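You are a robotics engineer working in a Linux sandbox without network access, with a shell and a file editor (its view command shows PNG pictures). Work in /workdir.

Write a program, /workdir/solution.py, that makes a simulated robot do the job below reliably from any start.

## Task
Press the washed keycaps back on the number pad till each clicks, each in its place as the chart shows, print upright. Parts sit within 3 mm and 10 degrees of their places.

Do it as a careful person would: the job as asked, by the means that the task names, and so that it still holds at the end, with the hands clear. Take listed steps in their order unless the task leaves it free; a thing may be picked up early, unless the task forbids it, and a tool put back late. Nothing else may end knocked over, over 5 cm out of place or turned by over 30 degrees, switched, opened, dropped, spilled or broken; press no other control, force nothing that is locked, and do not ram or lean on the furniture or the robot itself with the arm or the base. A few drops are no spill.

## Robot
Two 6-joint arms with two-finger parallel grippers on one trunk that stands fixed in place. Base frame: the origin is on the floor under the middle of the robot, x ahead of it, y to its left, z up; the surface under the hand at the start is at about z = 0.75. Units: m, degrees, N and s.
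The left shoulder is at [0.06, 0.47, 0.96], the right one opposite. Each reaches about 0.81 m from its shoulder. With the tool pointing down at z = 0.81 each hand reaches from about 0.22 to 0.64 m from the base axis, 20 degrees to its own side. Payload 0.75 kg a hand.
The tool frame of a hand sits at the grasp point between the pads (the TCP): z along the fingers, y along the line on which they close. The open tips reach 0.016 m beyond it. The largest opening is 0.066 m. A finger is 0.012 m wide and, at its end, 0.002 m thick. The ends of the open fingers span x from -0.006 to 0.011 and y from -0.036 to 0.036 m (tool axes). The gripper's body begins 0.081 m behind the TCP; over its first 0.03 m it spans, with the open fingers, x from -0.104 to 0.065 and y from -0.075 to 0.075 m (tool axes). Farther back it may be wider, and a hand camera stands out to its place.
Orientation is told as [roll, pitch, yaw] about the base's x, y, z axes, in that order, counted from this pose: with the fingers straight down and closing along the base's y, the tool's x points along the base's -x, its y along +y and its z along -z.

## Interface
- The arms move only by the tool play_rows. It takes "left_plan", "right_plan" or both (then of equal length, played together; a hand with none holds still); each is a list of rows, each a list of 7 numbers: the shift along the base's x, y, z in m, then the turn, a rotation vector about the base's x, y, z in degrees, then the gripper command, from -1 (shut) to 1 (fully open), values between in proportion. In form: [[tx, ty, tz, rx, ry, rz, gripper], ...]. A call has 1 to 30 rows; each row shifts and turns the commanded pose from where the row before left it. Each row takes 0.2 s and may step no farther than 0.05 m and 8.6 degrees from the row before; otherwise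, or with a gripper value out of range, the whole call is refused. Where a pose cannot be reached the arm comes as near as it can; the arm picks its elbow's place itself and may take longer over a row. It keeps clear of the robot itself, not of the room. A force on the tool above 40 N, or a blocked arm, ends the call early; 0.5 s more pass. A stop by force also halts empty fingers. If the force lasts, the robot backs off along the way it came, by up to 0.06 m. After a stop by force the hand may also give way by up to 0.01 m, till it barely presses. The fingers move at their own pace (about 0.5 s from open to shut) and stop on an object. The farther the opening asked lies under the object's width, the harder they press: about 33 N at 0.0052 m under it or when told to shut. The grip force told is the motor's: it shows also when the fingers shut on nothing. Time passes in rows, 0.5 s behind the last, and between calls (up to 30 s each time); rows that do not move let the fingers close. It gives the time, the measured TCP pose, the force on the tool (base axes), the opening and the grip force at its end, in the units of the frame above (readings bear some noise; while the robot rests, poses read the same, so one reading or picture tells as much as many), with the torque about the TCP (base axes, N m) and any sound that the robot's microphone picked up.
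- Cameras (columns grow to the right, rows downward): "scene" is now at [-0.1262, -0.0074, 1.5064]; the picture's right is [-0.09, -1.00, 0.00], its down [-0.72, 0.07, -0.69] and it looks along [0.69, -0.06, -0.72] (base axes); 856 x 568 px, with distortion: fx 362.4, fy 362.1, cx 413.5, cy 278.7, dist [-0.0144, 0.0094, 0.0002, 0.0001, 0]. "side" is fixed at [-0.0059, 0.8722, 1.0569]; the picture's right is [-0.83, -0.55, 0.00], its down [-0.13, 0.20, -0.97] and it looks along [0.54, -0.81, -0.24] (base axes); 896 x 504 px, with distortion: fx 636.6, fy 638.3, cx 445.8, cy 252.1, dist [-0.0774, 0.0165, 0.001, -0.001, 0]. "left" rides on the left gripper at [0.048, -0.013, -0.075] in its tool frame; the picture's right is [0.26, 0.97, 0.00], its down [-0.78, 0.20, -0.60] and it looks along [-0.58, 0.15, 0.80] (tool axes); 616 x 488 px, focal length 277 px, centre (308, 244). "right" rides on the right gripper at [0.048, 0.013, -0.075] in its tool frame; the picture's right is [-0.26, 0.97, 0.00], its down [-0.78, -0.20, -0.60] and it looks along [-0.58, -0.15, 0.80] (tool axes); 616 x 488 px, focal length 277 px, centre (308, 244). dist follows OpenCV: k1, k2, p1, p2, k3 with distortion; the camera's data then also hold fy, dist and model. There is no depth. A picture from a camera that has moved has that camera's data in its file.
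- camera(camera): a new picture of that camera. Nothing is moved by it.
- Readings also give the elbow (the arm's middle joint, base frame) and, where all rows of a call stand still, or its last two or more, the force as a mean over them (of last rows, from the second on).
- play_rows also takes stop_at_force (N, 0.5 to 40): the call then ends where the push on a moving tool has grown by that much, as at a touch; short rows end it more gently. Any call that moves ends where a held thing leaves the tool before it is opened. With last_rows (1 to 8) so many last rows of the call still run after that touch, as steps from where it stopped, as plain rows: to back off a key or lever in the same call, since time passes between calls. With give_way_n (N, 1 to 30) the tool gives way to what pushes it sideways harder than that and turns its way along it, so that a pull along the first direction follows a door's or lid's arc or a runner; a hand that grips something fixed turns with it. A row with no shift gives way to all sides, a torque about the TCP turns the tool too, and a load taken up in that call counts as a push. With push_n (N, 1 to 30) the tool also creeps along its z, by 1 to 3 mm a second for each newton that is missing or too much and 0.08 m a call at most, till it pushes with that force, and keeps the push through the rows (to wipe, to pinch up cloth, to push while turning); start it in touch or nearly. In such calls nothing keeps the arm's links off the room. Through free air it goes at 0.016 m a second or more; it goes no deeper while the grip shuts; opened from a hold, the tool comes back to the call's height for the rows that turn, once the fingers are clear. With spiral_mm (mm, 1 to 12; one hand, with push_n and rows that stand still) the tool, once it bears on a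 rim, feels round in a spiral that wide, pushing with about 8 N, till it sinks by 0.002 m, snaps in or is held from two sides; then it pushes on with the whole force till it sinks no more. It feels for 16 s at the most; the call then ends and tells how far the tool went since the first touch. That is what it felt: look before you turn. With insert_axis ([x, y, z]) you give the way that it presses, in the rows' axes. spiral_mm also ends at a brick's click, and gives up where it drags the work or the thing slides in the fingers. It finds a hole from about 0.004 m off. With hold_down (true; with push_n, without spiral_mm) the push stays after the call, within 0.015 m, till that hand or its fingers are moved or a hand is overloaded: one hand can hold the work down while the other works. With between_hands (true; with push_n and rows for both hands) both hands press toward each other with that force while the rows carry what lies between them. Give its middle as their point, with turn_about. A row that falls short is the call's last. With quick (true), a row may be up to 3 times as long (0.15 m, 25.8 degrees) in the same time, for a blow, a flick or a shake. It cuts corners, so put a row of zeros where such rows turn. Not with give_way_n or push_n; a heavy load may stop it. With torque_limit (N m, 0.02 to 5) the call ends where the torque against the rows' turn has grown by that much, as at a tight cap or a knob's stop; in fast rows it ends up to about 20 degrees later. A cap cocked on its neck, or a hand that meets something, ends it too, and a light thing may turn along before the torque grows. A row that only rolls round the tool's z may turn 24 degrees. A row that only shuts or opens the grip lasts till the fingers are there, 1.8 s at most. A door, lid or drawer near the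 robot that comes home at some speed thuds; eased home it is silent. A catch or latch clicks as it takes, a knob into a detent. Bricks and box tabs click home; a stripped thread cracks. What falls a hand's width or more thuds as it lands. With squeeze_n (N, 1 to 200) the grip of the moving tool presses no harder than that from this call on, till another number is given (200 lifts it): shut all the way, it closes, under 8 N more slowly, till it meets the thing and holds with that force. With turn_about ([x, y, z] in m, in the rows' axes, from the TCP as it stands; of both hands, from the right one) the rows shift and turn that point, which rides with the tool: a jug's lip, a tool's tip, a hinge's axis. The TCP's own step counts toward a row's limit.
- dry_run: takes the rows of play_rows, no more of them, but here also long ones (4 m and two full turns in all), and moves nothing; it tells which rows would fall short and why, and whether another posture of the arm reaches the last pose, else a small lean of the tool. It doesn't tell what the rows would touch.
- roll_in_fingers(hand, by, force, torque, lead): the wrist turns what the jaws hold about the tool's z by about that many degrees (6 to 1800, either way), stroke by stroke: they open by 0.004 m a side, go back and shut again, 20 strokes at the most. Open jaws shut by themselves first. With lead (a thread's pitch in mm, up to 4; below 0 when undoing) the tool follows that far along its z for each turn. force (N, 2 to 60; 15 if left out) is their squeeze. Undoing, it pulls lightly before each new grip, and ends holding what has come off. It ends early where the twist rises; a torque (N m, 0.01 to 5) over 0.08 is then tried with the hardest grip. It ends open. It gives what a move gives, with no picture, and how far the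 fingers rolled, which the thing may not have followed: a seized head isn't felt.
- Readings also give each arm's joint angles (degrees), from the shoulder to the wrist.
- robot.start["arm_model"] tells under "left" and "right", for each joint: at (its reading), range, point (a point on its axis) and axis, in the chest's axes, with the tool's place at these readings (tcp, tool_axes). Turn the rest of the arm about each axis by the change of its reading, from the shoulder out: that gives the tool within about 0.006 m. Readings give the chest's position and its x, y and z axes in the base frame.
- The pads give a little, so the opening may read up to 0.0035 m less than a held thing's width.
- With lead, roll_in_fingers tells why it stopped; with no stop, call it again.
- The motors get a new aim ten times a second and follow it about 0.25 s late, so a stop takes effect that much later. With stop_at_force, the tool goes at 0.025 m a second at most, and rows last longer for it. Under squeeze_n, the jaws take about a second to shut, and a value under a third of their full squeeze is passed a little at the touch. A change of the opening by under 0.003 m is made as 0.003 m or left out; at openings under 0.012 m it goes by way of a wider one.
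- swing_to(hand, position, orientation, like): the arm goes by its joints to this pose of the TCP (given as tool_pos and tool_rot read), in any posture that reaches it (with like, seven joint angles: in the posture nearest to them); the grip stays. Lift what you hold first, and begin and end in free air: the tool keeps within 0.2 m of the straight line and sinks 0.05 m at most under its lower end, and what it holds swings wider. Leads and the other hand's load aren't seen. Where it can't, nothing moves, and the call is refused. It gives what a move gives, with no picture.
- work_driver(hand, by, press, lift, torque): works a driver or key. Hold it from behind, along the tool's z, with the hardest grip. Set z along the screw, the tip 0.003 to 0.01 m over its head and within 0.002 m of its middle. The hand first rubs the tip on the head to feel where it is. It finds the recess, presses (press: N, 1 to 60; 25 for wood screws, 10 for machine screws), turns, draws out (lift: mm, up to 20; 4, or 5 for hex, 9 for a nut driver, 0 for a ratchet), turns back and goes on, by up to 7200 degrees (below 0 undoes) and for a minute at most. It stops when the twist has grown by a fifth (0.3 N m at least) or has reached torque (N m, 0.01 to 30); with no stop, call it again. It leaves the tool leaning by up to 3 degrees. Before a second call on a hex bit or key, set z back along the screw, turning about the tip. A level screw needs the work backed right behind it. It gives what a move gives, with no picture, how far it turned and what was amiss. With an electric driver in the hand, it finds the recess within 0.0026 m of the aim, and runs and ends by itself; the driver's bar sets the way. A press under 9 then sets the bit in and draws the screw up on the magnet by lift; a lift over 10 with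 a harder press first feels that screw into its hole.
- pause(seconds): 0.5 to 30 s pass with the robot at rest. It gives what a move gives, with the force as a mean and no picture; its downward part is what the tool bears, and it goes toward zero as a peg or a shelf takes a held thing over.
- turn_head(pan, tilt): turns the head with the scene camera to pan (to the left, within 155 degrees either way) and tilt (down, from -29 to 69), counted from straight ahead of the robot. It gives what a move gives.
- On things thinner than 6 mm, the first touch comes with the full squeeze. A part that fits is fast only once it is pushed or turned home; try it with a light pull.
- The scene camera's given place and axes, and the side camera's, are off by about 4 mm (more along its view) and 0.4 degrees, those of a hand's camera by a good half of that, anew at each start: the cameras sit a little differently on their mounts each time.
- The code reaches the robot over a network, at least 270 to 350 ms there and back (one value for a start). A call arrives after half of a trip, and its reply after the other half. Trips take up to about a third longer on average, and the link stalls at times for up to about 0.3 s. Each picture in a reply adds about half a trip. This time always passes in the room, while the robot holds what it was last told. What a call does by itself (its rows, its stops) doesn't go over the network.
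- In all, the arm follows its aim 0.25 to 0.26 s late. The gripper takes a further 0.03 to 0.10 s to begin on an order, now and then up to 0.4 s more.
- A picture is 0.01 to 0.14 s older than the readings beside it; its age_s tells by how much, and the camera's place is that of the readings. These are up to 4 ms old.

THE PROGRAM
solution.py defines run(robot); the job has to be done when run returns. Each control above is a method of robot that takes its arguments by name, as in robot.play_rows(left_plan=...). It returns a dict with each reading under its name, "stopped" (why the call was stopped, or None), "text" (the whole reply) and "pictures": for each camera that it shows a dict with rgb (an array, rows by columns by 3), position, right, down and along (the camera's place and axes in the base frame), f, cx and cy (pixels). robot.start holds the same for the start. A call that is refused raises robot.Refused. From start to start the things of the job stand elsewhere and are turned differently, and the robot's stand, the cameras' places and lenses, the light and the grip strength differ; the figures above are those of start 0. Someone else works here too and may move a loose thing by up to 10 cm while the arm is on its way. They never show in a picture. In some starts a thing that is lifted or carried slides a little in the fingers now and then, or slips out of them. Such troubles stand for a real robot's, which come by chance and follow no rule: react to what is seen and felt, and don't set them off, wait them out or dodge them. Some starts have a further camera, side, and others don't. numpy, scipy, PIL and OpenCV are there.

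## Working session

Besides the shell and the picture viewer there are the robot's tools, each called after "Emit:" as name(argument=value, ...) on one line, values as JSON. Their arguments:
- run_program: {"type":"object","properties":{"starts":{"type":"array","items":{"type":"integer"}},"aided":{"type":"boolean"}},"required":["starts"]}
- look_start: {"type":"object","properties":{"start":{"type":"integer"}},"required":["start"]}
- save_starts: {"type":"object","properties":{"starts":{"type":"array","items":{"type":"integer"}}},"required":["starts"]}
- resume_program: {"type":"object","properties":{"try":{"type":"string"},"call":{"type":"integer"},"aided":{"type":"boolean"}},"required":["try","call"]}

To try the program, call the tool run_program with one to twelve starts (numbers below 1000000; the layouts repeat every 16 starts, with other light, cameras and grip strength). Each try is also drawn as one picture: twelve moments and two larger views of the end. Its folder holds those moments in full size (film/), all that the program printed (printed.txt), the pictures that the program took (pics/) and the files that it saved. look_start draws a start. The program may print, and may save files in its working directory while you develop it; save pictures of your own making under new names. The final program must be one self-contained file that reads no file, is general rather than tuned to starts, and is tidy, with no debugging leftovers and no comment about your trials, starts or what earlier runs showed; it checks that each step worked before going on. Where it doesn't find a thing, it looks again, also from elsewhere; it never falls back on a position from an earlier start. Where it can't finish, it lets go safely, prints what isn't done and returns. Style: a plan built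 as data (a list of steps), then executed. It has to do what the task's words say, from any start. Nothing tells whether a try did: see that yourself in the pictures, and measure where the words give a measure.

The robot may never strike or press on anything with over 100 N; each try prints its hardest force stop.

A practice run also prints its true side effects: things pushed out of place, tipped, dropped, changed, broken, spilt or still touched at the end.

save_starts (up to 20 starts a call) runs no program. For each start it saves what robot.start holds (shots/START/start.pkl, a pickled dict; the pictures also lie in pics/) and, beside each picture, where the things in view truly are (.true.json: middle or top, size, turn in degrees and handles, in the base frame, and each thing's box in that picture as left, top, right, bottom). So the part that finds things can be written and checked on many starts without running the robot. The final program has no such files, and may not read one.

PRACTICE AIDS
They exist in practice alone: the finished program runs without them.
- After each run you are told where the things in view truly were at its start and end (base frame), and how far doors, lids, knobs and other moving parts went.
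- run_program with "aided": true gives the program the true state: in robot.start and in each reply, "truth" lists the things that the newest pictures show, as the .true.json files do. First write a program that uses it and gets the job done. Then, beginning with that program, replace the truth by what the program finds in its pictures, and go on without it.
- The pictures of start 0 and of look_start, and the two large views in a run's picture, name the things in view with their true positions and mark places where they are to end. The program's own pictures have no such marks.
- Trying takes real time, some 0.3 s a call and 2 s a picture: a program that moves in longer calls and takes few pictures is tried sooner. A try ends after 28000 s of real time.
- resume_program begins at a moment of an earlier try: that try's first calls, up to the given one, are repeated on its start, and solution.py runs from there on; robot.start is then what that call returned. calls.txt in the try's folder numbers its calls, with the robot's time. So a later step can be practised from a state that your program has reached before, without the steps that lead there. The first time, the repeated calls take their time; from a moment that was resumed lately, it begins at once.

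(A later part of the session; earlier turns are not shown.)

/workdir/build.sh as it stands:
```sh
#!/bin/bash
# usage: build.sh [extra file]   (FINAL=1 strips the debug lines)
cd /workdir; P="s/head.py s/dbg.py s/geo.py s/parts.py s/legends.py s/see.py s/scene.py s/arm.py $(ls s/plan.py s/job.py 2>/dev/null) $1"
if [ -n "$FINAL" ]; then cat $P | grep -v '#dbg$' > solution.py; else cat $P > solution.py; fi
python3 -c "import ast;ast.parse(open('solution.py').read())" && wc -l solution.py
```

```bash
cd /workdir && ./build.sh && wc -l solution.py s/*.py && cat s/job.py
```

```text
1209 solution.py
  1209 solution.py
   199 s/arm.py
    11 s/dbg.py
    63 s/geo.py
    10 s/head.py
   379 s/job.py
    50 s/legends.py
    45 s/parts.py
    58 s/plan.py
    47 s/scene.py
   347 s/see.py
  2418 total


# ---------------------------------------------------------------- the job

SQUEEZE_FIRST, SQUEEZE = 7, 25
PRESSES = (22, 29)
DETOUR_COST = 5


class Job:
    """What is known of the pad and the caps, and the steps that the plan is made of."""

    def __init__(self, robot):
        self.robot = robot
        self.arms = [Arm(robot, 'left'), Arm(robot, 'right')]
        self.working = None  # the arm that is out of its resting place
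        self.held = None  # key and pose in the tool's frame of the cap in the working hand
        self.caps = {}  # poses of the loose caps
        self.seated = set()
        self.pads = {}  # the pad's pose as each arm has it; their readings differ by millimetres and degrees
        self.trays, self.pad_hint, self.wall, self.room = [], None, None, None
        self.last_seen, self.pad_lost = {}, False

    # ------------------------------------------------------------ moving about

    @staticmethod
    def resting_place(arm):
        return shift(330, 560 * arm.side, TABLE + 210) @ DOWN

    def use(self, arm):
        """Make room for an arm: only one is out of its resting place at a time."""
        if self.working not in (None, arm):
            self.working.go(self.resting_place(self.working))
        self.working = arm

    def look_at(self, point, height=85, angles=(0, 45, -45, 90, -90), arms=None):
        """Bring the handier camera over a point of the table. Gives the arm and its picture, or None."""
        options = []
        for arm, angle, lean in itertools.product(arms or self.arms, angles, (0, 20, -20)):
            outward = np.degrees(np.arctan2(*(point - arm.shoulder[:2])[::-1]))
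            tool = shift(*point, TABLE + 15) @ yaw(outward + angle) @ pitch(lean) @ shift(10, 0, height - 15) @ DOWN @ shift(*-TIP)
            cost = strain(arm, tool, self.wall) + (lean - 5) ** 2 / 300 + abs(angle - angles[0]) / 45
            options.append((cost + 0.5 * (arm is not self.working), arm, tool))
        cost, arm, tool = min(options, key=lambda option: option[0])
        if not np.isfinite(cost):
            return None
        self.use(arm)
        arm.gap = OPEN
        arm.go(tool)
        return arm, arm.look()

    # ------------------------------------------------------------ finding things

    def wake(self):
        """Swing both arms aside and measure how their cameras sit."""
        for arm in self.arms:
            arm.swing(self.resting_place(arm))
        for arm in self.arms:
            self.use(arm)
            for y, angle in (330, 90), (250, 90), (250, 130), (150, 60):
                arm.go(shift(290, y * arm.side, TABLE + 100) @ yaw(-angle * arm.side) @ DOWN)
                if arm.calibrate(arm.look()):
                    break
            arm.go(self.resting_place(arm))
            self.working = None

    def survey_table(self):
        """Find the trays and the free part of the table with the head camera."""
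        for pan, tilt in (0, 52), (15, 48), (-15, 48):
            self.robot.turn_head(pan=pan, tilt=tilt)
            self.trays, self.pad_hint, self.room = overview(self.robot.camera(camera='scene')['pictures']['scene'])
            if len(self.trays) == 2:
                break
        if not self.trays:
            raise Trouble('no tray is to be seen')
        far = np.vstack([tray[np.argsort(tray[:, 0])[2:]] for tray in self.trays])
        self.wall = np.polyfit(far[:, 1], far[:, 0], 1)
        dbg('trays', [t.mean(0) for t in self.trays], 'pad', self.pad_hint, 'wall', self.wall)  #dbg

    def table_points(self, first):
        """Points that cover the table in front of the robot, from the nearest to a given one."""
        points = [np.array([x, y]) for y in range(-480, 481, 120) for x in np.linspace(290, np.polyval(self.wall, y) - 40, 3)]
        return [first] + sorted(points, key=lambda point: norm(point - first))

    def note_pad(self, arm, pad):
        if not self.pads or norm((pad - self.pads[arm])[:2, 3]) > 15:
            self.pads = dict.fromkeys(self.arms, pad)
        self.pads[arm] = pad

    def locate_pad(self):
        middle = np.mean([tray.mean(0) for tray in self.trays], 0)
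        first = self.pads[self.working or self.arms[0]][:2, 3] if self.pads else middle if self.pad_hint is None else self.pad_hint
        for point in self.table_points(first):
            if sight := self.look_at(point, 110):
                arm, view = sight
                pad = find_pad(view, shift(*point, TABLE - PAD_FOOT), 110, self.seated)
                if pad is not None:
                    dbg('PAD', to_vector(pad))  #dbg
                    self.pads, self.pad_lost = dict.fromkeys(self.arms, pad), False
                    return
        raise Trouble('the pad is not to be found')

    def loose(self):
        return [key for key in CHART if key not in self.seated]

    def note_caps(self, found):
        self.caps = {key: pose for key, pose in self.caps.items()
                     if all(norm((pose - other)[:2, 3]) > 20 for other in found.values())} | found
        self.last_seen.update({key: pose[:2, 3] for key, pose in found.items()})

    def spot_caps(self, point, radius):
        if sight := self.look_at(point):
            self.note_caps(find_caps(sight[1], self.loose(), shift(*point, TABLE + CAP_HEIGHT + 3), radius))

    def locate_caps(self):
        """Read the caps on the trays."""
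        for tray in self.trays:
            for corner in tray:
                if len(self.caps) < len(self.loose()):
                    self.spot_caps(tray.mean(0) + 0.33 * (corner - tray.mean(0)), 80)
        dbg('CAPS', len(self.caps))  #dbg

    def search(self, key):
        """Look for a cap all over the table, starting where it was last."""
        for point in self.table_points(self.last_seen.get(key, self.trays[0].mean(0))):
            self.spot_caps(point, 110)
            if key in self.caps:
                return
        raise Trouble(f'the {key} cap is not to be found')

    def sight_cap(self, arm, key, close):
        """Measure a loose cap that should lie under the hand."""
        view, near = arm.look(), self.caps.pop(key)
        found = find_caps(view, [key], near, 4, 0) if close else find_caps(view, self.loose(), near, 25)
        self.note_caps(found if key in found else find_caps(view, self.loose(), near, 110))
        if key not in found or norm(to_vector(inv(near) @ found[key]) / [30, 30, 20, 40, 40, 40]) > 1:
            raise Trouble(f'the {key} cap is not where it was')
        return found[key]

    def sight_held(self, arm, view):
        """Measure how the cap sits in the fingers."""
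        key, held = self.held
        before = arm.pose @ held
        fits = [fit_cap(view, key, before, before, (3, 3, 3, 1.5, 1.5, 1.5))]
        if fits[0][1] < 0.85:
            fits += [fit_cap(view, key, hint, before, (15, 15, 15, 5, 5, 5))
                     for _, hint in legend_hints(view, [key], before, 4, 30)[:3]]
        pose, match, share = max(fits, key=lambda fit: fit[1] + 0.3 * fit[2])
        dbg('      held', key, 'match %.2f share %.2f' % (match, share), to_vector(inv(before) @ pose), 'opening', arm.opening, 'tip', carry(inv(pose) @ arm.pose, TIP))  #dbg
        log('held', key=key, before=before, pose=pose)  #dbg
        if match < 0.65:
            raise Trouble(f'the {key} cap does not sit in the fingers as it should')
        self.held = key, inv(arm.pose) @ pose

    def has_slid(self, arm, view):
        key, held = self.held
        before = arm.pose @ held
        pose, match = fit_print(view, key, before, (0.2, 0.2, 1, 1, 1, 0.1))
        dbg('      track %.2f' % match, to_vector(inv(before) @ pose)[2:5])  #dbg
        return match < 0.65 or norm(to_vector(inv(before) @ pose)[2:5] / [2.5, 0.35, 0.35]) > 1

    def sight_pad(self, arm, view, close):
        """Measure the pad under the hand; if it is not where it was, look for it in the same picture."""
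        before = self.pads[arm]
        if self.held:
            view = view.without([(arm.pose @ self.held[1], SHAPES[self.held[0]])])
        pad, count = fit_pad(view, before, self.seated, *([(0.7, 0.7, 1, 1.5, 1.5, 1), 3] if close else []))
        if count < (2 if close else 5):
            pad = find_pad(view, before, 120, self.seated)
        if pad is None:
            self.pad_lost = True
            raise Trouble('the pad is not where it was')
        log('pad', before=before, pose=pad, seated=set(self.seated))  #dbg
        self.note_pad(arm, pad)
        return pad

    # ------------------------------------------------------------ planning a cap's way

    def free_spots(self):
        """Poses for a cap on the bare table, well away from everything else."""
        points = MAP[::20, ::15][(self.room[::20, ::15] > 45) & (MAP[::20, ::15, 0] < np.polyval(self.wall, MAP[::20, ::15, 1]) - 100)]
        pad = next(iter(self.pads.values()))
        points = [point for point in points if abs(point[1]) < 330 and norm(point[:2] - pad[:2, 3]) > 130
                  and all(norm(point[:2] - cap[:2, 3]) > 60 for cap in self.caps.values())]
        return np.array([shift(*point[:2], TABLE + CAP_HEIGHT) @ yaw(angle) for point in points for angle in range(0, 360, 30)])

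    def route(self, key):
        """The arm and grip for a cap, and the spot where it has to be put down for another grip, if any."""
        crowding = crowding_costs(key, self.seated)
        take = {arm: GRIP_COSTS + handling_costs(arm, self.caps[key], self.wall) for arm in self.arms}
        seat = {arm: crowding + handling_costs(arm, self.pads[arm] @ place(key), self.wall) for arm in self.arms}
        routes = [(cost, arm, grip, None) for arm in self.arms for grip, cost in enumerate(take[arm] + seat[arm])]
        spots = self.free_spots()
        if len(spots):
            at_spots = {arm: handling_costs(arm, spots, self.wall) for arm in self.arms}
            onward = np.min([(GRIP_COSTS + at_spots[arm] + seat[arm]).min(1) for arm in self.arms], 0)
            for arm in self.arms:
                costs = DETOUR_COST + take[arm] + at_spots[arm] + onward[:, None] + spots[:, :1, 3] / 200
                spot, grip = np.unravel_index(costs.argmin(), costs.shape)
                routes.append((costs[spot, grip], arm, grip, spots[spot]))
        cost, arm, grip, spot = min(routes, key=lambda route: route[0])
        dbg('ROUTE', key, 'cost %.1f' % cost, arm.hand, QUARTERS[grip], LEANS[grip], None if spot is None else to_vector(spot), 't=%d' % (_time.time() - _T0))  #dbg
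        if not np.isfinite(cost):
            raise Trouble(f'the {key} cap or its place is out of reach')
        return arm, GRIPS[grip], spot

    # ------------------------------------------------------------ handling a cap

    def pick(self, arm, key, grip):
        self.use(arm)
        arm.gap = 2 * np.max(SHAPES[key] @ grip[:3, 1]) + 10
        arm.go(raised(self.caps[key] @ grip))
        cap = self.sight_cap(arm, key, False)
        arm.go(cap @ shift(0, 0, 12) @ grip, pace=20)
        tool = self.sight_cap(arm, key, True) @ grip
        for _ in range(5):
            error = arm.nudge(tool, TIP)
            dbg('      grasp error', error, error @ tool[:3, :3])  #dbg
            if abs(error @ tool[:3, 1]) < 1 and norm(error[:2]) < 1.5 and abs(error[2]) < 0.9:
                break
        arm.set_gap(0, squeeze_n=SQUEEZE_FIRST)
        arm.set_gap(0, squeeze_n=SQUEEZE)
        self.held = key, inv(arm.pose) @ self.caps.pop(key)
        if arm.opening < 8:
            raise Trouble(f'the fingers missed the {key} cap')
        arm.go(raised(arm.pose), pace=20)
        self.sight_held(arm, arm.look())

    def holding(self, arm, cap):
        """The tool's pose that brings the held cap to a pose, leaning a little if the arm falls short."""
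        outward = yaw(np.degrees(np.arctan2(*(cap[:2, 3] - arm.shoulder[:2])[::-1])))
        pivot = shift(*carry(cap, SOCKET)) @ outward
        for lean in range(7):
            tool = pivot @ pitch(-lean) @ inv(pivot) @ cap @ inv(self.held[1])
            if arm.inverse(tool)[1] < np.radians(66.5):
                return tool
        raise Trouble(f'the {self.held[0]} cap cannot be brought there in this grip')

    def steer(self, arm, cap, free=True):
        """Bring the held cap's socket to where a close pose has it. Gives the error that is left."""
        return arm.nudge(cap @ inv(self.held[1]), carry(self.held[1], SOCKET), free)

    def let_go(self, arm, gap):
        arm.set_gap(arm.opening + gap)
        self.held = None
        arm.nudge(shift(0, 0, 10) @ arm.pose, TIP, False)
        arm.go(raised(arm.pose), pace=20)

    def put_down(self, arm, spot):
        key = self.held[0]
        arm.go(raised(self.holding(arm, spot)))
        if self.has_slid(arm, view := arm.look()):
            self.sight_held(arm, view)
        arm.go(self.holding(arm, shift(0, 0, 12) @ spot), pace=20)
        for lower in range(3, 30, 6):
            error = self.steer(arm, shift(0, 0, -lower) @ spot, False)
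            dbg('      down', lower, error, arm.reply[arm.hand + '_contact_force'])  #dbg
            if error[2] > 4:
                break
        arm.relax()
        cap = arm.pose @ self.held[1]
        self.note_caps({key: levelled(cap, cap[2, 3])})
        self.let_go(arm, 10)

    def hover(self, arm, over):
        """Bring the held cap high over a place of the pad, and measure both."""
        for _ in range(3):
            arm.go(raised(self.holding(arm, self.pads[arm] @ over)))
            if self.has_slid(arm, view := arm.look()):
                self.sight_held(arm, view)
            pad = self.sight_pad(arm, view, False)
            if norm((raised(self.holding(arm, pad @ over)) - arm.pose)[:2, 3]) < 20:
                return pad
        raise Trouble('the pad keeps moving')

    def line_up(self, arm, key):
        """Bring the held cap to just over its stem. True if it is there."""
        over = place(key, STEM_TOP + CAP_HEIGHT)
        arm.go(self.holding(arm, self.hover(arm, over) @ over @ shift(0, 0, 7)), pace=15)
        for _ in range(5):
            if self.has_slid(arm, view := arm.look()):
                return False
            pad = self.sight_pad(arm, view, True)
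            off = inv(pad @ over) @ arm.pose @ self.held[1]
            x, y, z = carry(off, SOCKET) - SOCKET
            dbg('    over', np.array([x, y, z]), to_vector(off)[:3])  #dbg
            if np.hypot(x, y) < 0.75 and z < 3.5 and abs(heading(off)) < 2:
                return True
            if np.hypot(x, y) > 8:
                return False
            for _ in range(3):
                error = self.steer(arm, pad @ over @ shift(0, 0, 2))
                dbg('      steer', error)  #dbg
                if norm(error[:2]) < 0.7 and error[2] < 1.2:
                    break
        return False

    def press_home(self, arm, key):
        """Lower the held cap on to its stem and press. True if it clicks."""
        error = self.steer(arm, self.pads[arm] @ place(key), False)
        dbg('    contact', error, arm.reply[arm.hand + '_contact_force'], arm.opening)  #dbg
        goal = arm.joints
        for force in PRESSES:
            if not arm.clicked:
                arm.press(goal, force)
                dbg('      at', carry(inv(self.pads[arm] @ place(key)) @ arm.pose @ self.held[1], SOCKET) - SOCKET)  #dbg
        clicked = arm.clicked
        arm.relax()
        return clicked

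    def seat(self, arm, key):
        for _ in range(3):
            if self.line_up(arm, key) and self.press_home(arm, key):
                self.seated.add(key)
                self.let_go(arm, 3.5)
                self.sight_pad(arm, arm.look(), False)
                return
            dbg('RETRY', key)  #dbg
            arm.nudge(shift(0, 0, 10) @ arm.pose, TIP, False)
        raise Trouble(f'the {key} cap did not click')

    def mount(self, key):
        """Bring a cap from wherever it lies on to its stem."""
        for _ in range(4):
            if self.pad_lost:
                self.locate_pad()
            if key in self.seated:
                return
            if key not in self.caps:
                self.search(key)
            arm, grip, spot = self.route(key)
            self.pick(arm, key, grip)
            if spot is None:
                self.seat(arm, key)
            else:
                self.put_down(arm, spot)
        if key not in self.seated:
            raise Trouble(f'no grip was found that brings the {key} cap to its place')

    def recover(self):
        """After trouble: get the hand clear and empty."""
        arm = self.working
        if arm is None:
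            return
        if self.held:
            self.last_seen[self.held[0]] = arm.pose[:2, 3]
        if arm.aim is None:
            arm.get_clear()
        elif carry(arm.pose, TIP)[2] < CRUISE - 10:
            arm.nudge(shift(0, 0, 10) @ arm.pose, TIP, False)
            arm.go(raised(arm.pose), pace=20)
        if self.held and arm.opening > 8:
            spots = self.free_spots()
            costs = strain(arm, spots @ inv(self.held[1]), self.wall) + norm((spots - arm.pose)[:, :2, 3], axis=1) / 100
            self.put_down(arm, spots[costs.argmin()])
        self.held = None

    def rest(self):
        self.use(None)


ORDER = ['five', 'two', 'eight', 'four', 'six', 'one', 'three', 'seven', 'nine', 'slash', 'star', 'lock', 'minus', 'dot', 'zero', 'plus', 'enter']
PLAN = [('wake',), ('survey_table',), ('locate_caps',), ('locate_pad',), *[('mount', key) for key in ORDER], ('rest',)]


def run(robot):
    job, troubles = Job(robot), 0
    for name, *arguments in PLAN:
        for attempt in range(3):
            try:
                getattr(job, name)(*arguments)
                break
            except Trouble as trouble:
                dbg('TROUBLE', trouble)  #dbg
                print('trouble:', trouble)
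                troubles += 1
                if troubles > 3 or 'found' in str(trouble): return
                job.recover()
    print('done', len(job.seated))
```

```bash
cd /workdir && cat s/head.py s/dbg.py s/geo.py s/parts.py s/arm.py s/plan.py
```

```text
import base64
import copy
import itertools
import zlib

import cv2
import numpy as np
from numpy.linalg import inv, norm
from scipy.ndimage import gaussian_filter
from scipy.spatial.transform import Rotation
import pickle, builtins, time as _time  #dbg
np.set_printoptions(suppress=True, linewidth=200, precision=2)  #dbg
cv2.setNumThreads(1)  #dbg
_T0 = _time.time()  #dbg
def dbg(*a):  #dbg
    with open('dbg.txt', 'a') as f: builtins.print(*a, file=f)  #dbg
_LOOKS = [0]  #dbg
def log(kind, **kw):  #dbg
    if kind == 'look':  #dbg
        kw['sum'] = int(kw.pop('rgb').sum()); _LOOKS[0] += 1; dbg('    look', _LOOKS[0], kw['hand'], 't=%d' % (_time.time() - _T0))  #dbg
    with open('log.pkl', 'ab') as f: pickle.dump(dict(kind=kind, **kw), f)  #dbg

# ---------------------------------------------------------------- poses (4 x 4 matrices, mm)

def turn(axis, angle):
    """Turn about a coordinate axis by an angle, or an array of angles, in radians."""
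    angle = np.asarray(angle, float)
    pose = np.zeros(angle.shape + (4, 4))
    i, j = (axis + 1) % 3, (axis + 2) % 3
    pose[..., axis, axis] = pose[..., 3, 3] = 1
    pose[..., i, i] = pose[..., j, j] = np.cos(angle)
    pose[..., j, i] = np.sin(angle)
    pose[..., i, j] = -np.sin(angle)
    return pose


def roll(degrees):
    return turn(0, np.radians(degrees))


def pitch(degrees):
    return turn(1, np.radians(degrees))


def yaw(degrees):
    return turn(2, np.radians(degrees))


def shift(x, y, z):
    pose = np.eye(4)
    pose[:3, 3] = x, y, z
    return pose


def from_vector(vector):
    """Pose from a rotation vector in degrees followed by a shift."""
    pose = shift(*vector[3:])
    pose[:3, :3] = Rotation.from_rotvec(vector[:3], degrees=True).as_matrix()
    return pose


def to_vector(pose):
    return np.r_[Rotation.from_matrix(pose[:3, :3]).as_rotvec(degrees=True), pose[:3, 3]]


def carry(pose, points):
    return points @ pose[:3, :3].T + pose[:3, 3]


def heading(pose):
    return np.degrees(np.arctan2(pose[1, 0], pose[0, 0]))


def angle_between(a, b):
    return np.degrees(np.arccos(np.clip(np.sum(a * b, -1), -1, 1)))


def levelled(pose, z):
    return shift(*pose[:2, 3], z) @ yaw(heading(pose))


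def box(xs, ys, zs):
    return np.array(list(itertools.product(xs, ys, zs)), float)


# ---------------------------------------------------------------- the pad and its caps

# The chart: column, row (from the lamp's end), width and height of each key, in keys.
CHART = {
    'lock': (0, 0, 1, 1), 'slash': (1, 0, 1, 1), 'star': (2, 0, 1, 1), 'minus': (3, 0, 1, 1),
    'seven': (0, 1, 1, 1), 'eight': (1, 1, 1, 1), 'nine': (2, 1, 1, 1), 'plus': (3, 1.5, 1, 2),
    'four': (0, 2, 1, 1), 'five': (1, 2, 1, 1), 'six': (2, 2, 1, 1),
    'one': (0, 3, 1, 1), 'two': (1, 3, 1, 1), 'three': (2, 3, 1, 1), 'enter': (3, 3.5, 1, 2),
    'zero': (0.5, 4, 2, 1), 'dot': (2, 4, 1, 1),
}
KEY_PITCH = 19.05

# A cap's frame lies in the middle of its top, with y towards the top of the print. Its profile
# is half width, depth under the top and corner radius.
CAP_PROFILE = [(6.45, 0, 1.2), (7.24, 0.89, 1.7), (8.66, 6.56, 1.1), (9.02, 12.36, 1.1)]
CAP_HEIGHT = 12.36

# The pad's frame lies in the middle of the keys, with y towards the lamp. Heights in that frame:
PAD_FOOT, CASE_TOP, STEM_FOOT, STEM_TOP, SEATED_TOP = -21.8, -4.8, 0.9, 4.4, 13.18
CASE = box((-45.75, 45.75), (-55.3, 63.3), (-6.3, PAD_FOOT))


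def place(key, z=SEATED_TOP):
    """Where a key belongs, in the pad's frame."""
    column, row = CHART[key][:2]
    return shift((column - 1.5) * KEY_PITCH, (2 - row) * KEY_PITCH, z)


def stretch(key):
    """By how much a cap's half width and half height exceed those of a single key."""
    return (np.array(CHART[key][2:]) - 1) * KEY_PITCH / 2


def cap_shape(key):
    points = []
    for half, depth, radius in CAP_PROFILE:
        for quarter, side in enumerate([(1, 1), (-1, 1), (-1, -1), (1, -1)]):
            for angle in np.radians(90 * quarter + np.array([0, 30, 60, 90])):
                corner = side * (half - radius + stretch(key))
                points.append([*(corner + radius * np.array([np.cos(angle), np.sin(angle)])), -depth])
    return np.array(points)


SHAPES = {key: cap_shape(key) for key in CHART}


# ---------------------------------------------------------------- the arms

UPPER_ARM, FOREARM, HAND = np.array([59.55, 0, 300]), 300, 199.7
STIFFNESS = np.array([43, 265, 227, 10.4, 80, 10.4])  # of the joints, N m per radian
DOWN = pitch(180)
OPEN = 66
TIP = np.array([3.7, 0, 15.2])  # between the ends of the fingers, in the tool's frame
# One finger, counted from its gripping face, and three edges of its outline as the hand camera sees it.
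FINGER = np.vstack([box((-1.2, 8.7), (0, 2), (15.3,)), box((-10.8, 14.2), (2.5, 13.7), (-12,)),
                    box((-24, 21), (6, 28), (-48,))])
FINGER_EDGES = np.array([[[9.314, 3.455, 12], [14.194, 13.688, -12]], [[8.5, 0.253, 15.395], [2, 0.064, 14.99]],
                         [[-2.673, 0.547, 11], [-20.795, 5.487, -40]]])


class Trouble(Exception):
    """Something did not go as planned."""


def fingers(points, opening):
    return [(points + [0, opening / 2, 0]) * [1, side, 1] for side in (1, -1)]


class Arm:
    """One arm, steered in joint angles (radians) with allowance for the friction and give of its joints."""

    def __init__(self, robot, hand):
        model = robot.start['arm_model'][hand]
        self.robot, self.hand, self.side = robot, hand, 1 if hand == 'left' else -1
        self.shoulder = 1000 * (np.array(model['point'][1]) + robot.start['chest position'])
        self.signs = np.where([1, 0, 0, 1, 0, 1], model['axis'][0][2], 1)
        self.mount = shift(47.7, -12.7 * self.side, -75.45)
        self.mount[:3, :3] = Rotation.from_matrix([[0.256 * self.side, -0.7757, -0.5768],
                                                   [0.9667, 0.2055 * self.side, 0.1525 * self.side],
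                                                   [0, -0.5967, 0.8025]]).as_matrix()
        self.aim, self.gap, self.trim = None, OPEN, np.zeros(6)
        self.read(robot.start)

    def links(self, q):
        waist = shift(*self.shoulder) @ turn(2, q[..., 0])
        upper = waist @ turn(1, q[..., 1])
        elbow = upper @ shift(*UPPER_ARM) @ turn(1, q[..., 2])
        forearm = elbow @ shift(0, 0, FOREARM) @ turn(2, q[..., 3])
        wrist = forearm @ turn(1, q[..., 4])
        return waist, upper, elbow, forearm, wrist, wrist @ turn(2, q[..., 5]) @ shift(0, 0, HAND)

    def forward(self, q):
        return self.links(q)[5]

    def jacobian(self, q, point=np.zeros(3)):
        """How each joint moves a point of the tool (three rows) and turns the tool (three rows)."""
        links = self.links(q)
        axes = np.array([link[:3, axis] for link, axis in zip(links, (2, 1, 1, 2, 1, 2))])
        levers = carry(links[5], point) - np.array([link[:3, 3] for link in links])
        return np.vstack([np.cross(axes, levers).T, axes.T])

    def inverse(self, poses):
        """The joint angles for poses of the tool, NaN where they are out of reach."""
        x, y, z = np.moveaxis(poses[..., :3, 3] - HAND * poses[..., :3, 2] - self.shoulder, -1, 0)
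        upper, crank = norm(UPPER_ARM), np.arctan2(UPPER_ARM[0], UPPER_ARM[2])
        with np.errstate(invalid='ignore'):
            bend = np.arccos((x * x + y * y + z * z - upper ** 2 - FOREARM ** 2) / (2 * upper * FOREARM))
        waist, elbow = np.arctan2(y, x), bend + crank
        lift = np.arctan2(np.hypot(x, y), z) - np.arctan2(FOREARM * np.sin(bend), upper + FOREARM * np.cos(bend)) - crank
        rest = turn(1, -lift - elbow) @ turn(2, -waist) @ poses
        return np.stack([waist, lift, elbow, np.arctan2(rest[..., 1, 2], rest[..., 0, 2]),
                         np.arccos(np.clip(rest[..., 2, 2], -1, 1)), np.arctan2(rest[..., 2, 1], -rest[..., 2, 0])], -1)

    def read(self, reply):
        """Take the joint angles from a reply, refined by the finer reading of the tool's position."""
        q = np.radians(np.delete(reply[self.hand + '_joint angles'], 2)) * self.signs
        slopes = self.jacobian(q)[:3]
        miss = 1000 * np.array(reply[self.hand + '_tool_pos']) - self.forward(q)[:3, 3]
        self.joints = q + slopes.T @ np.linalg.solve(slopes @ slopes.T + 290 ** 2 * np.eye(3), miss)
        self.pose = self.forward(self.joints)
        self.opening = 1000 * reply[self.hand + '_opening']
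        self.clicked = 'snap' in str(reply.get('heard', ''))
        self.reply = reply  #dbg

    def swing(self, pose):
        """Swing through free air, which also tells where the arm is aimed."""
        orientation = Rotation.from_matrix((pose @ DOWN)[:3, :3]).as_euler('xyz', degrees=True)
        self.read(self.robot.swing_to(hand=self.hand, position=(pose[:3, 3] / 1000).tolist(),
                                      orientation=orientation.tolist()))
        self.aim = pose

    def play(self, aims, **options):
        steps = zip([self.aim, *aims], aims)
        rows = [[*((to - at)[:3, 3] / 1000), *to_vector(to @ inv(at))[:3]] for at, to in steps]
        self.aim = None
        self.play_rows(rows, **options)
        self.aim = aims[-1]

    def play_rows(self, rows, **options):
        rows = [[*map(float, row), 2 * self.gap / OPEN - 1] for row in rows]
        for first in range(0, len(rows), 30):
            reply = self.robot.play_rows(**{self.hand + '_plan': rows[first:first + 30]}, **options)
            self.read(reply)
            note = [l for l in reply['text'].split('\n') if not l.startswith(('time', 'left', 'right', 'chest', 'head'))]  #dbg
            if note: dbg('      NOTE', note)  #dbg
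            if reply['stopped']:
                raise Trouble(f'the {self.hand} arm was stopped: {reply["stopped"]}')

    def slack(self, q):
        """The middle and half the width of the band in which a joint's aim may lie without moving it."""
        reach = norm((self.forward(q)[:3, 3] - self.shoulder)[:2])
        middle = np.radians([0, 0.25 - 0.0029 * reach, -0.35, 0, -0.05, 0])
        return middle + self.trim, np.radians([0.15, 0.2 + 0.0013 * reach, 0.38, 0.1, 0.1, 0.06])

    def move(self, goal, pace=35):
        """Move to joint angles, by at most pace mm a row, and settle there."""
        if np.isnan(goal).any():
            raise Trouble(f'a pose is out of the {self.hand} arm\'s reach')
        start, target = self.joints, self.forward(goal)
        middle, half = self.slack(goal)
        way = np.clip((goal - start) / np.radians(0.06), -1, 1)
        for count in itertools.count(1):
            shares = np.linspace(0, 1, count + 1)[1:]
            path = start + shares[:, None] * (goal - start)
            poses = self.forward(path)
            dip = self.pose[2, 3] + shares * (target - self.pose)[2, 3] - poses[:, 2, 3]
            path[:, 1] -= np.maximum(dip, 0) / norm((poses[:, :3, 3] - self.shoulder)[:, :2], axis=1)
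            aims = self.forward(path + middle + way * half)
            steps = np.array([to_vector(inv(at) @ to) for at, to in zip([self.pose, *poses], poses)])
            if norm(steps[:, 3:], axis=1).max() <= pace and norm(steps[:, :3], axis=1).max() <= 6.5:
                break
        self.play([*aims, aims[-1], aims[-1], self.forward(goal + middle)])
        log('move', hand=self.hand, start=start, goal=goal, end=self.joints, middle=middle, half=half, count=count, force=self.reply[self.hand + '_contact_force'])  #dbg

    def go(self, pose, pace=35):
        self.move(self.inverse(pose), pace)

    def nearby(self, pose, point):
        """Joint angles that bring a point of the tool and the tool's heading to where a close pose has
        them. The waist and the elbow, whose friction spoils small moves, stay as they are."""
        q, used = self.joints.copy(), [1, 3, 4, 5]
        for _ in range(4):
            now = self.forward(q)
            miss = np.r_[carry(pose, point) - carry(now, point), np.radians(to_vector(pose @ inv(now))[2])]
            q[used] += np.linalg.solve(self.jacobian(q, point)[np.ix_([0, 1, 2, 5], used)], miss)
        return q

    def nudge(self, pose, point, free=True):
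        """A small exact move of a point of the tool. Gives the error that is left. Moves through free air
        also teach how this arm's joints sag."""
        start, goal = self.joints, self.nearby(pose, point)
        self.move(goal, pace=8)
        moved = np.array([0, goal[1] - start[1] > np.radians(0.2), 0, 1, 1, 1])
        self.trim += 0.2 * free * moved * np.clip(goal - self.joints, -0.005, 0.005)
        return carry(self.pose, point) - carry(pose, point)

    def press(self, goal, force):
        """Push straight down with about that force, at joint angles where the tool meets something."""
        middle, _ = self.slack(goal)
        give = -self.jacobian(goal, TIP)[2] / 1000 / STIFFNESS
        self.play(self.forward(goal + middle + np.outer(np.linspace(0, force, 6)[[1, 2, 3, 4, 5, 5, 5]], give)))
        dbg('      press', force, self.reply[self.hand + '_contact_force'], 'opening', self.opening, 'click' * self.clicked)  #dbg

    def get_clear(self):
        """After a call that ended early: rise, and find out again where the arm is aimed."""
        self.play_rows([[0, 0, 0.01, 0, 0, 0]] * 2 + [[0, 0, 0.03, 0, 0, 0]] * 4)
        self.swing(shift(0, 0, 20) @ self.pose)

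    def relax(self):
        self.move(self.joints)

    def set_gap(self, gap, **options):
        self.gap = gap
        self.play([self.aim], **options)

    def look(self):
        """A picture of the hand's camera, with the fingers hidden."""
        rgb = self.robot.camera(camera=self.hand)['pictures'][self.hand]['rgb']
        log('look', hand=self.hand, pose=self.pose, mount=self.mount, opening=self.opening, rgb=rgb)  #dbg
        view = View(rgb, self.pose @ self.mount)
        return view.without([(self.pose, finger) for finger in fingers(FINGER, self.opening)], 3)

    def calibrate(self, view):
        """Find how the camera sits on the hand, from the outline of the open fingers. True if it shows well."""
        shares = [np.linspace(0.08, 0.92, count)[:, None] for count in (14, 6, 14)]
        points = np.vstack([a + share * (b - a) for (a, b), share in zip(FINGER_EDGES, shares)])
        ahead = np.vstack([a + (share + 0.01) * (b - a) for (a, b), share in zip(FINGER_EDGES, shares)])
        inside = np.tile([3, 5, -2], (len(points), 1))
        points, ahead, inside = (np.vstack(fingers(part, self.opening)) for part in (points, ahead, inside))
        pose = self.pose
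        for reach in (22, 12, 6, 3, 2):
            pixels = view.project(pose, points)
            normals = (view.project(pose, ahead) - pixels)[:, ::-1] * [1, -1]
            outward = np.sign(np.sum((pixels - view.project(pose, inside)) * normals, 1))
            normals *= (outward / norm(normals, axis=1))[:, None]
            offsets, _ = find_edges(np.log(view.grey + 15) if reach > 3 else view.grey, pixels, normals, reach, 1)
            clue = points, normals / max(0.3, reach / 6), pixels + offsets[:, None] * normals
            pose = adjust(view, pose, [clue], self.pose, (0.15, 0.15, 0.15, 3, 3, 3))
        dbg('   mount', self.hand, to_vector(inv(self.pose) @ pose), np.median(abs(offsets)).round(2), np.mean(abs(offsets) < 0.7).round(2))  #dbg
        if np.mean(abs(offsets) < 0.7) < 0.85:
            return False
        self.mount = inv(pose) @ view.pose
        return True


# ---------------------------------------------------------------- choosing grips

GRIP_DEPTH = 4.0  # under a cap's top: shallow enough for the fingertips to fit between seated caps
CRUISE = TABLE + 75  # height of the fingertips on the way
SOCKET = np.array([0, 0, -CAP_HEIGHT])
# Outermost points of the hand's body and its camera, in the tool's frame.
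HAND_BODY = np.vstack([box((-104,), (-25, 25), (-85, -111)), box((65,), (-30, 30), (-70, -111)),
                       box((-35, 35), (-75, 75), (-81, -111))])
QUARTERS, LEANS = np.array(list(itertools.product(range(0, 360, 90), range(-35, 36, 5)))).T


def grip_pose(quarter, lean):
    """The tool in the frame of the cap that it holds. A leaning fingertip holds with its lower corner."""
    contact = TIP - [4 * np.clip(lean / 15, -1, 1), 0, 0]
    return yaw(quarter) @ shift(0, 0, -GRIP_DEPTH) @ pitch(lean) @ DOWN @ shift(*-contact)


GRIPS = np.array([grip_pose(quarter, lean) for quarter, lean in zip(QUARTERS, LEANS)])
GRIP_COSTS = (LEANS / 12) ** 2 - LEANS / 40


def raised(tools, z=CRUISE):
    """The same poses of the tool with the fingertips at a height."""
    tools = tools.copy()
    tools[..., 2, 3] = z - tools[..., 2, :3] @ TIP
    return tools


def strain(arm, tools, wall):
    """How awkward poses of the tool are for an arm; infinite near its limits or near an obstacle.
    The wall is the line x = wall[0] * y + wall[1] beyond which things may stand."""
    _, lift, elbow, forearm, wrist, spin = np.moveaxis(np.degrees(arm.inverse(tools)), -1, 0)
    x, y, z = np.moveaxis(tools[..., :3, :3] @ HAND_BODY.T + tools[..., :3, 3:], -2, 0)
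    beyond = np.max(x - np.polyval(wall, y), -1)
    clear = (beyond < 45) & np.all(z > np.where(x < 205, TABLE + 105, TABLE + 25), -1)
    within = (lift < 66) & (elbow > 32) & (abs(forearm) < 120) & (wrist > 22) & (wrist < 120) & (abs(spin) < 163)
    cost = (np.maximum(lift - 56, 0) / 4) ** 2 + (np.maximum(beyond, 0) / 20) ** 2 + (spin / 160) ** 4
    return np.where(clear & within, cost + (np.maximum(40 - wrist, 0) / 10) ** 2, np.inf)


def handling_costs(arm, caps, wall):
    """The cost of each grip for coming down on a cap, or on each of an array of caps."""
    tools = caps[..., None, :, :] @ GRIPS
    return np.maximum(strain(arm, tools, wall), strain(arm, raised(tools), wall))


def crowding_costs(key, seated):
    """The cost of each grip at a key: few keys on the camera's side, or caps next to the fingers."""
    costs = []
    for quarter in QUARTERS:
        frame = inv(place(key) @ yaw(quarter))
        others = {other: (frame @ place(other))[:2, 3] for other in CHART if other != key}
        in_sight = sum(x < -5 for x, _ in others.values())
        close = [y for other, (x, y) in others.items() if other in seated and abs(x) < 12 and abs(y) < 30]
        costs.append(6 / (1 + in_sight) + 0.4 * len(close))
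    return np.array(costs)
```

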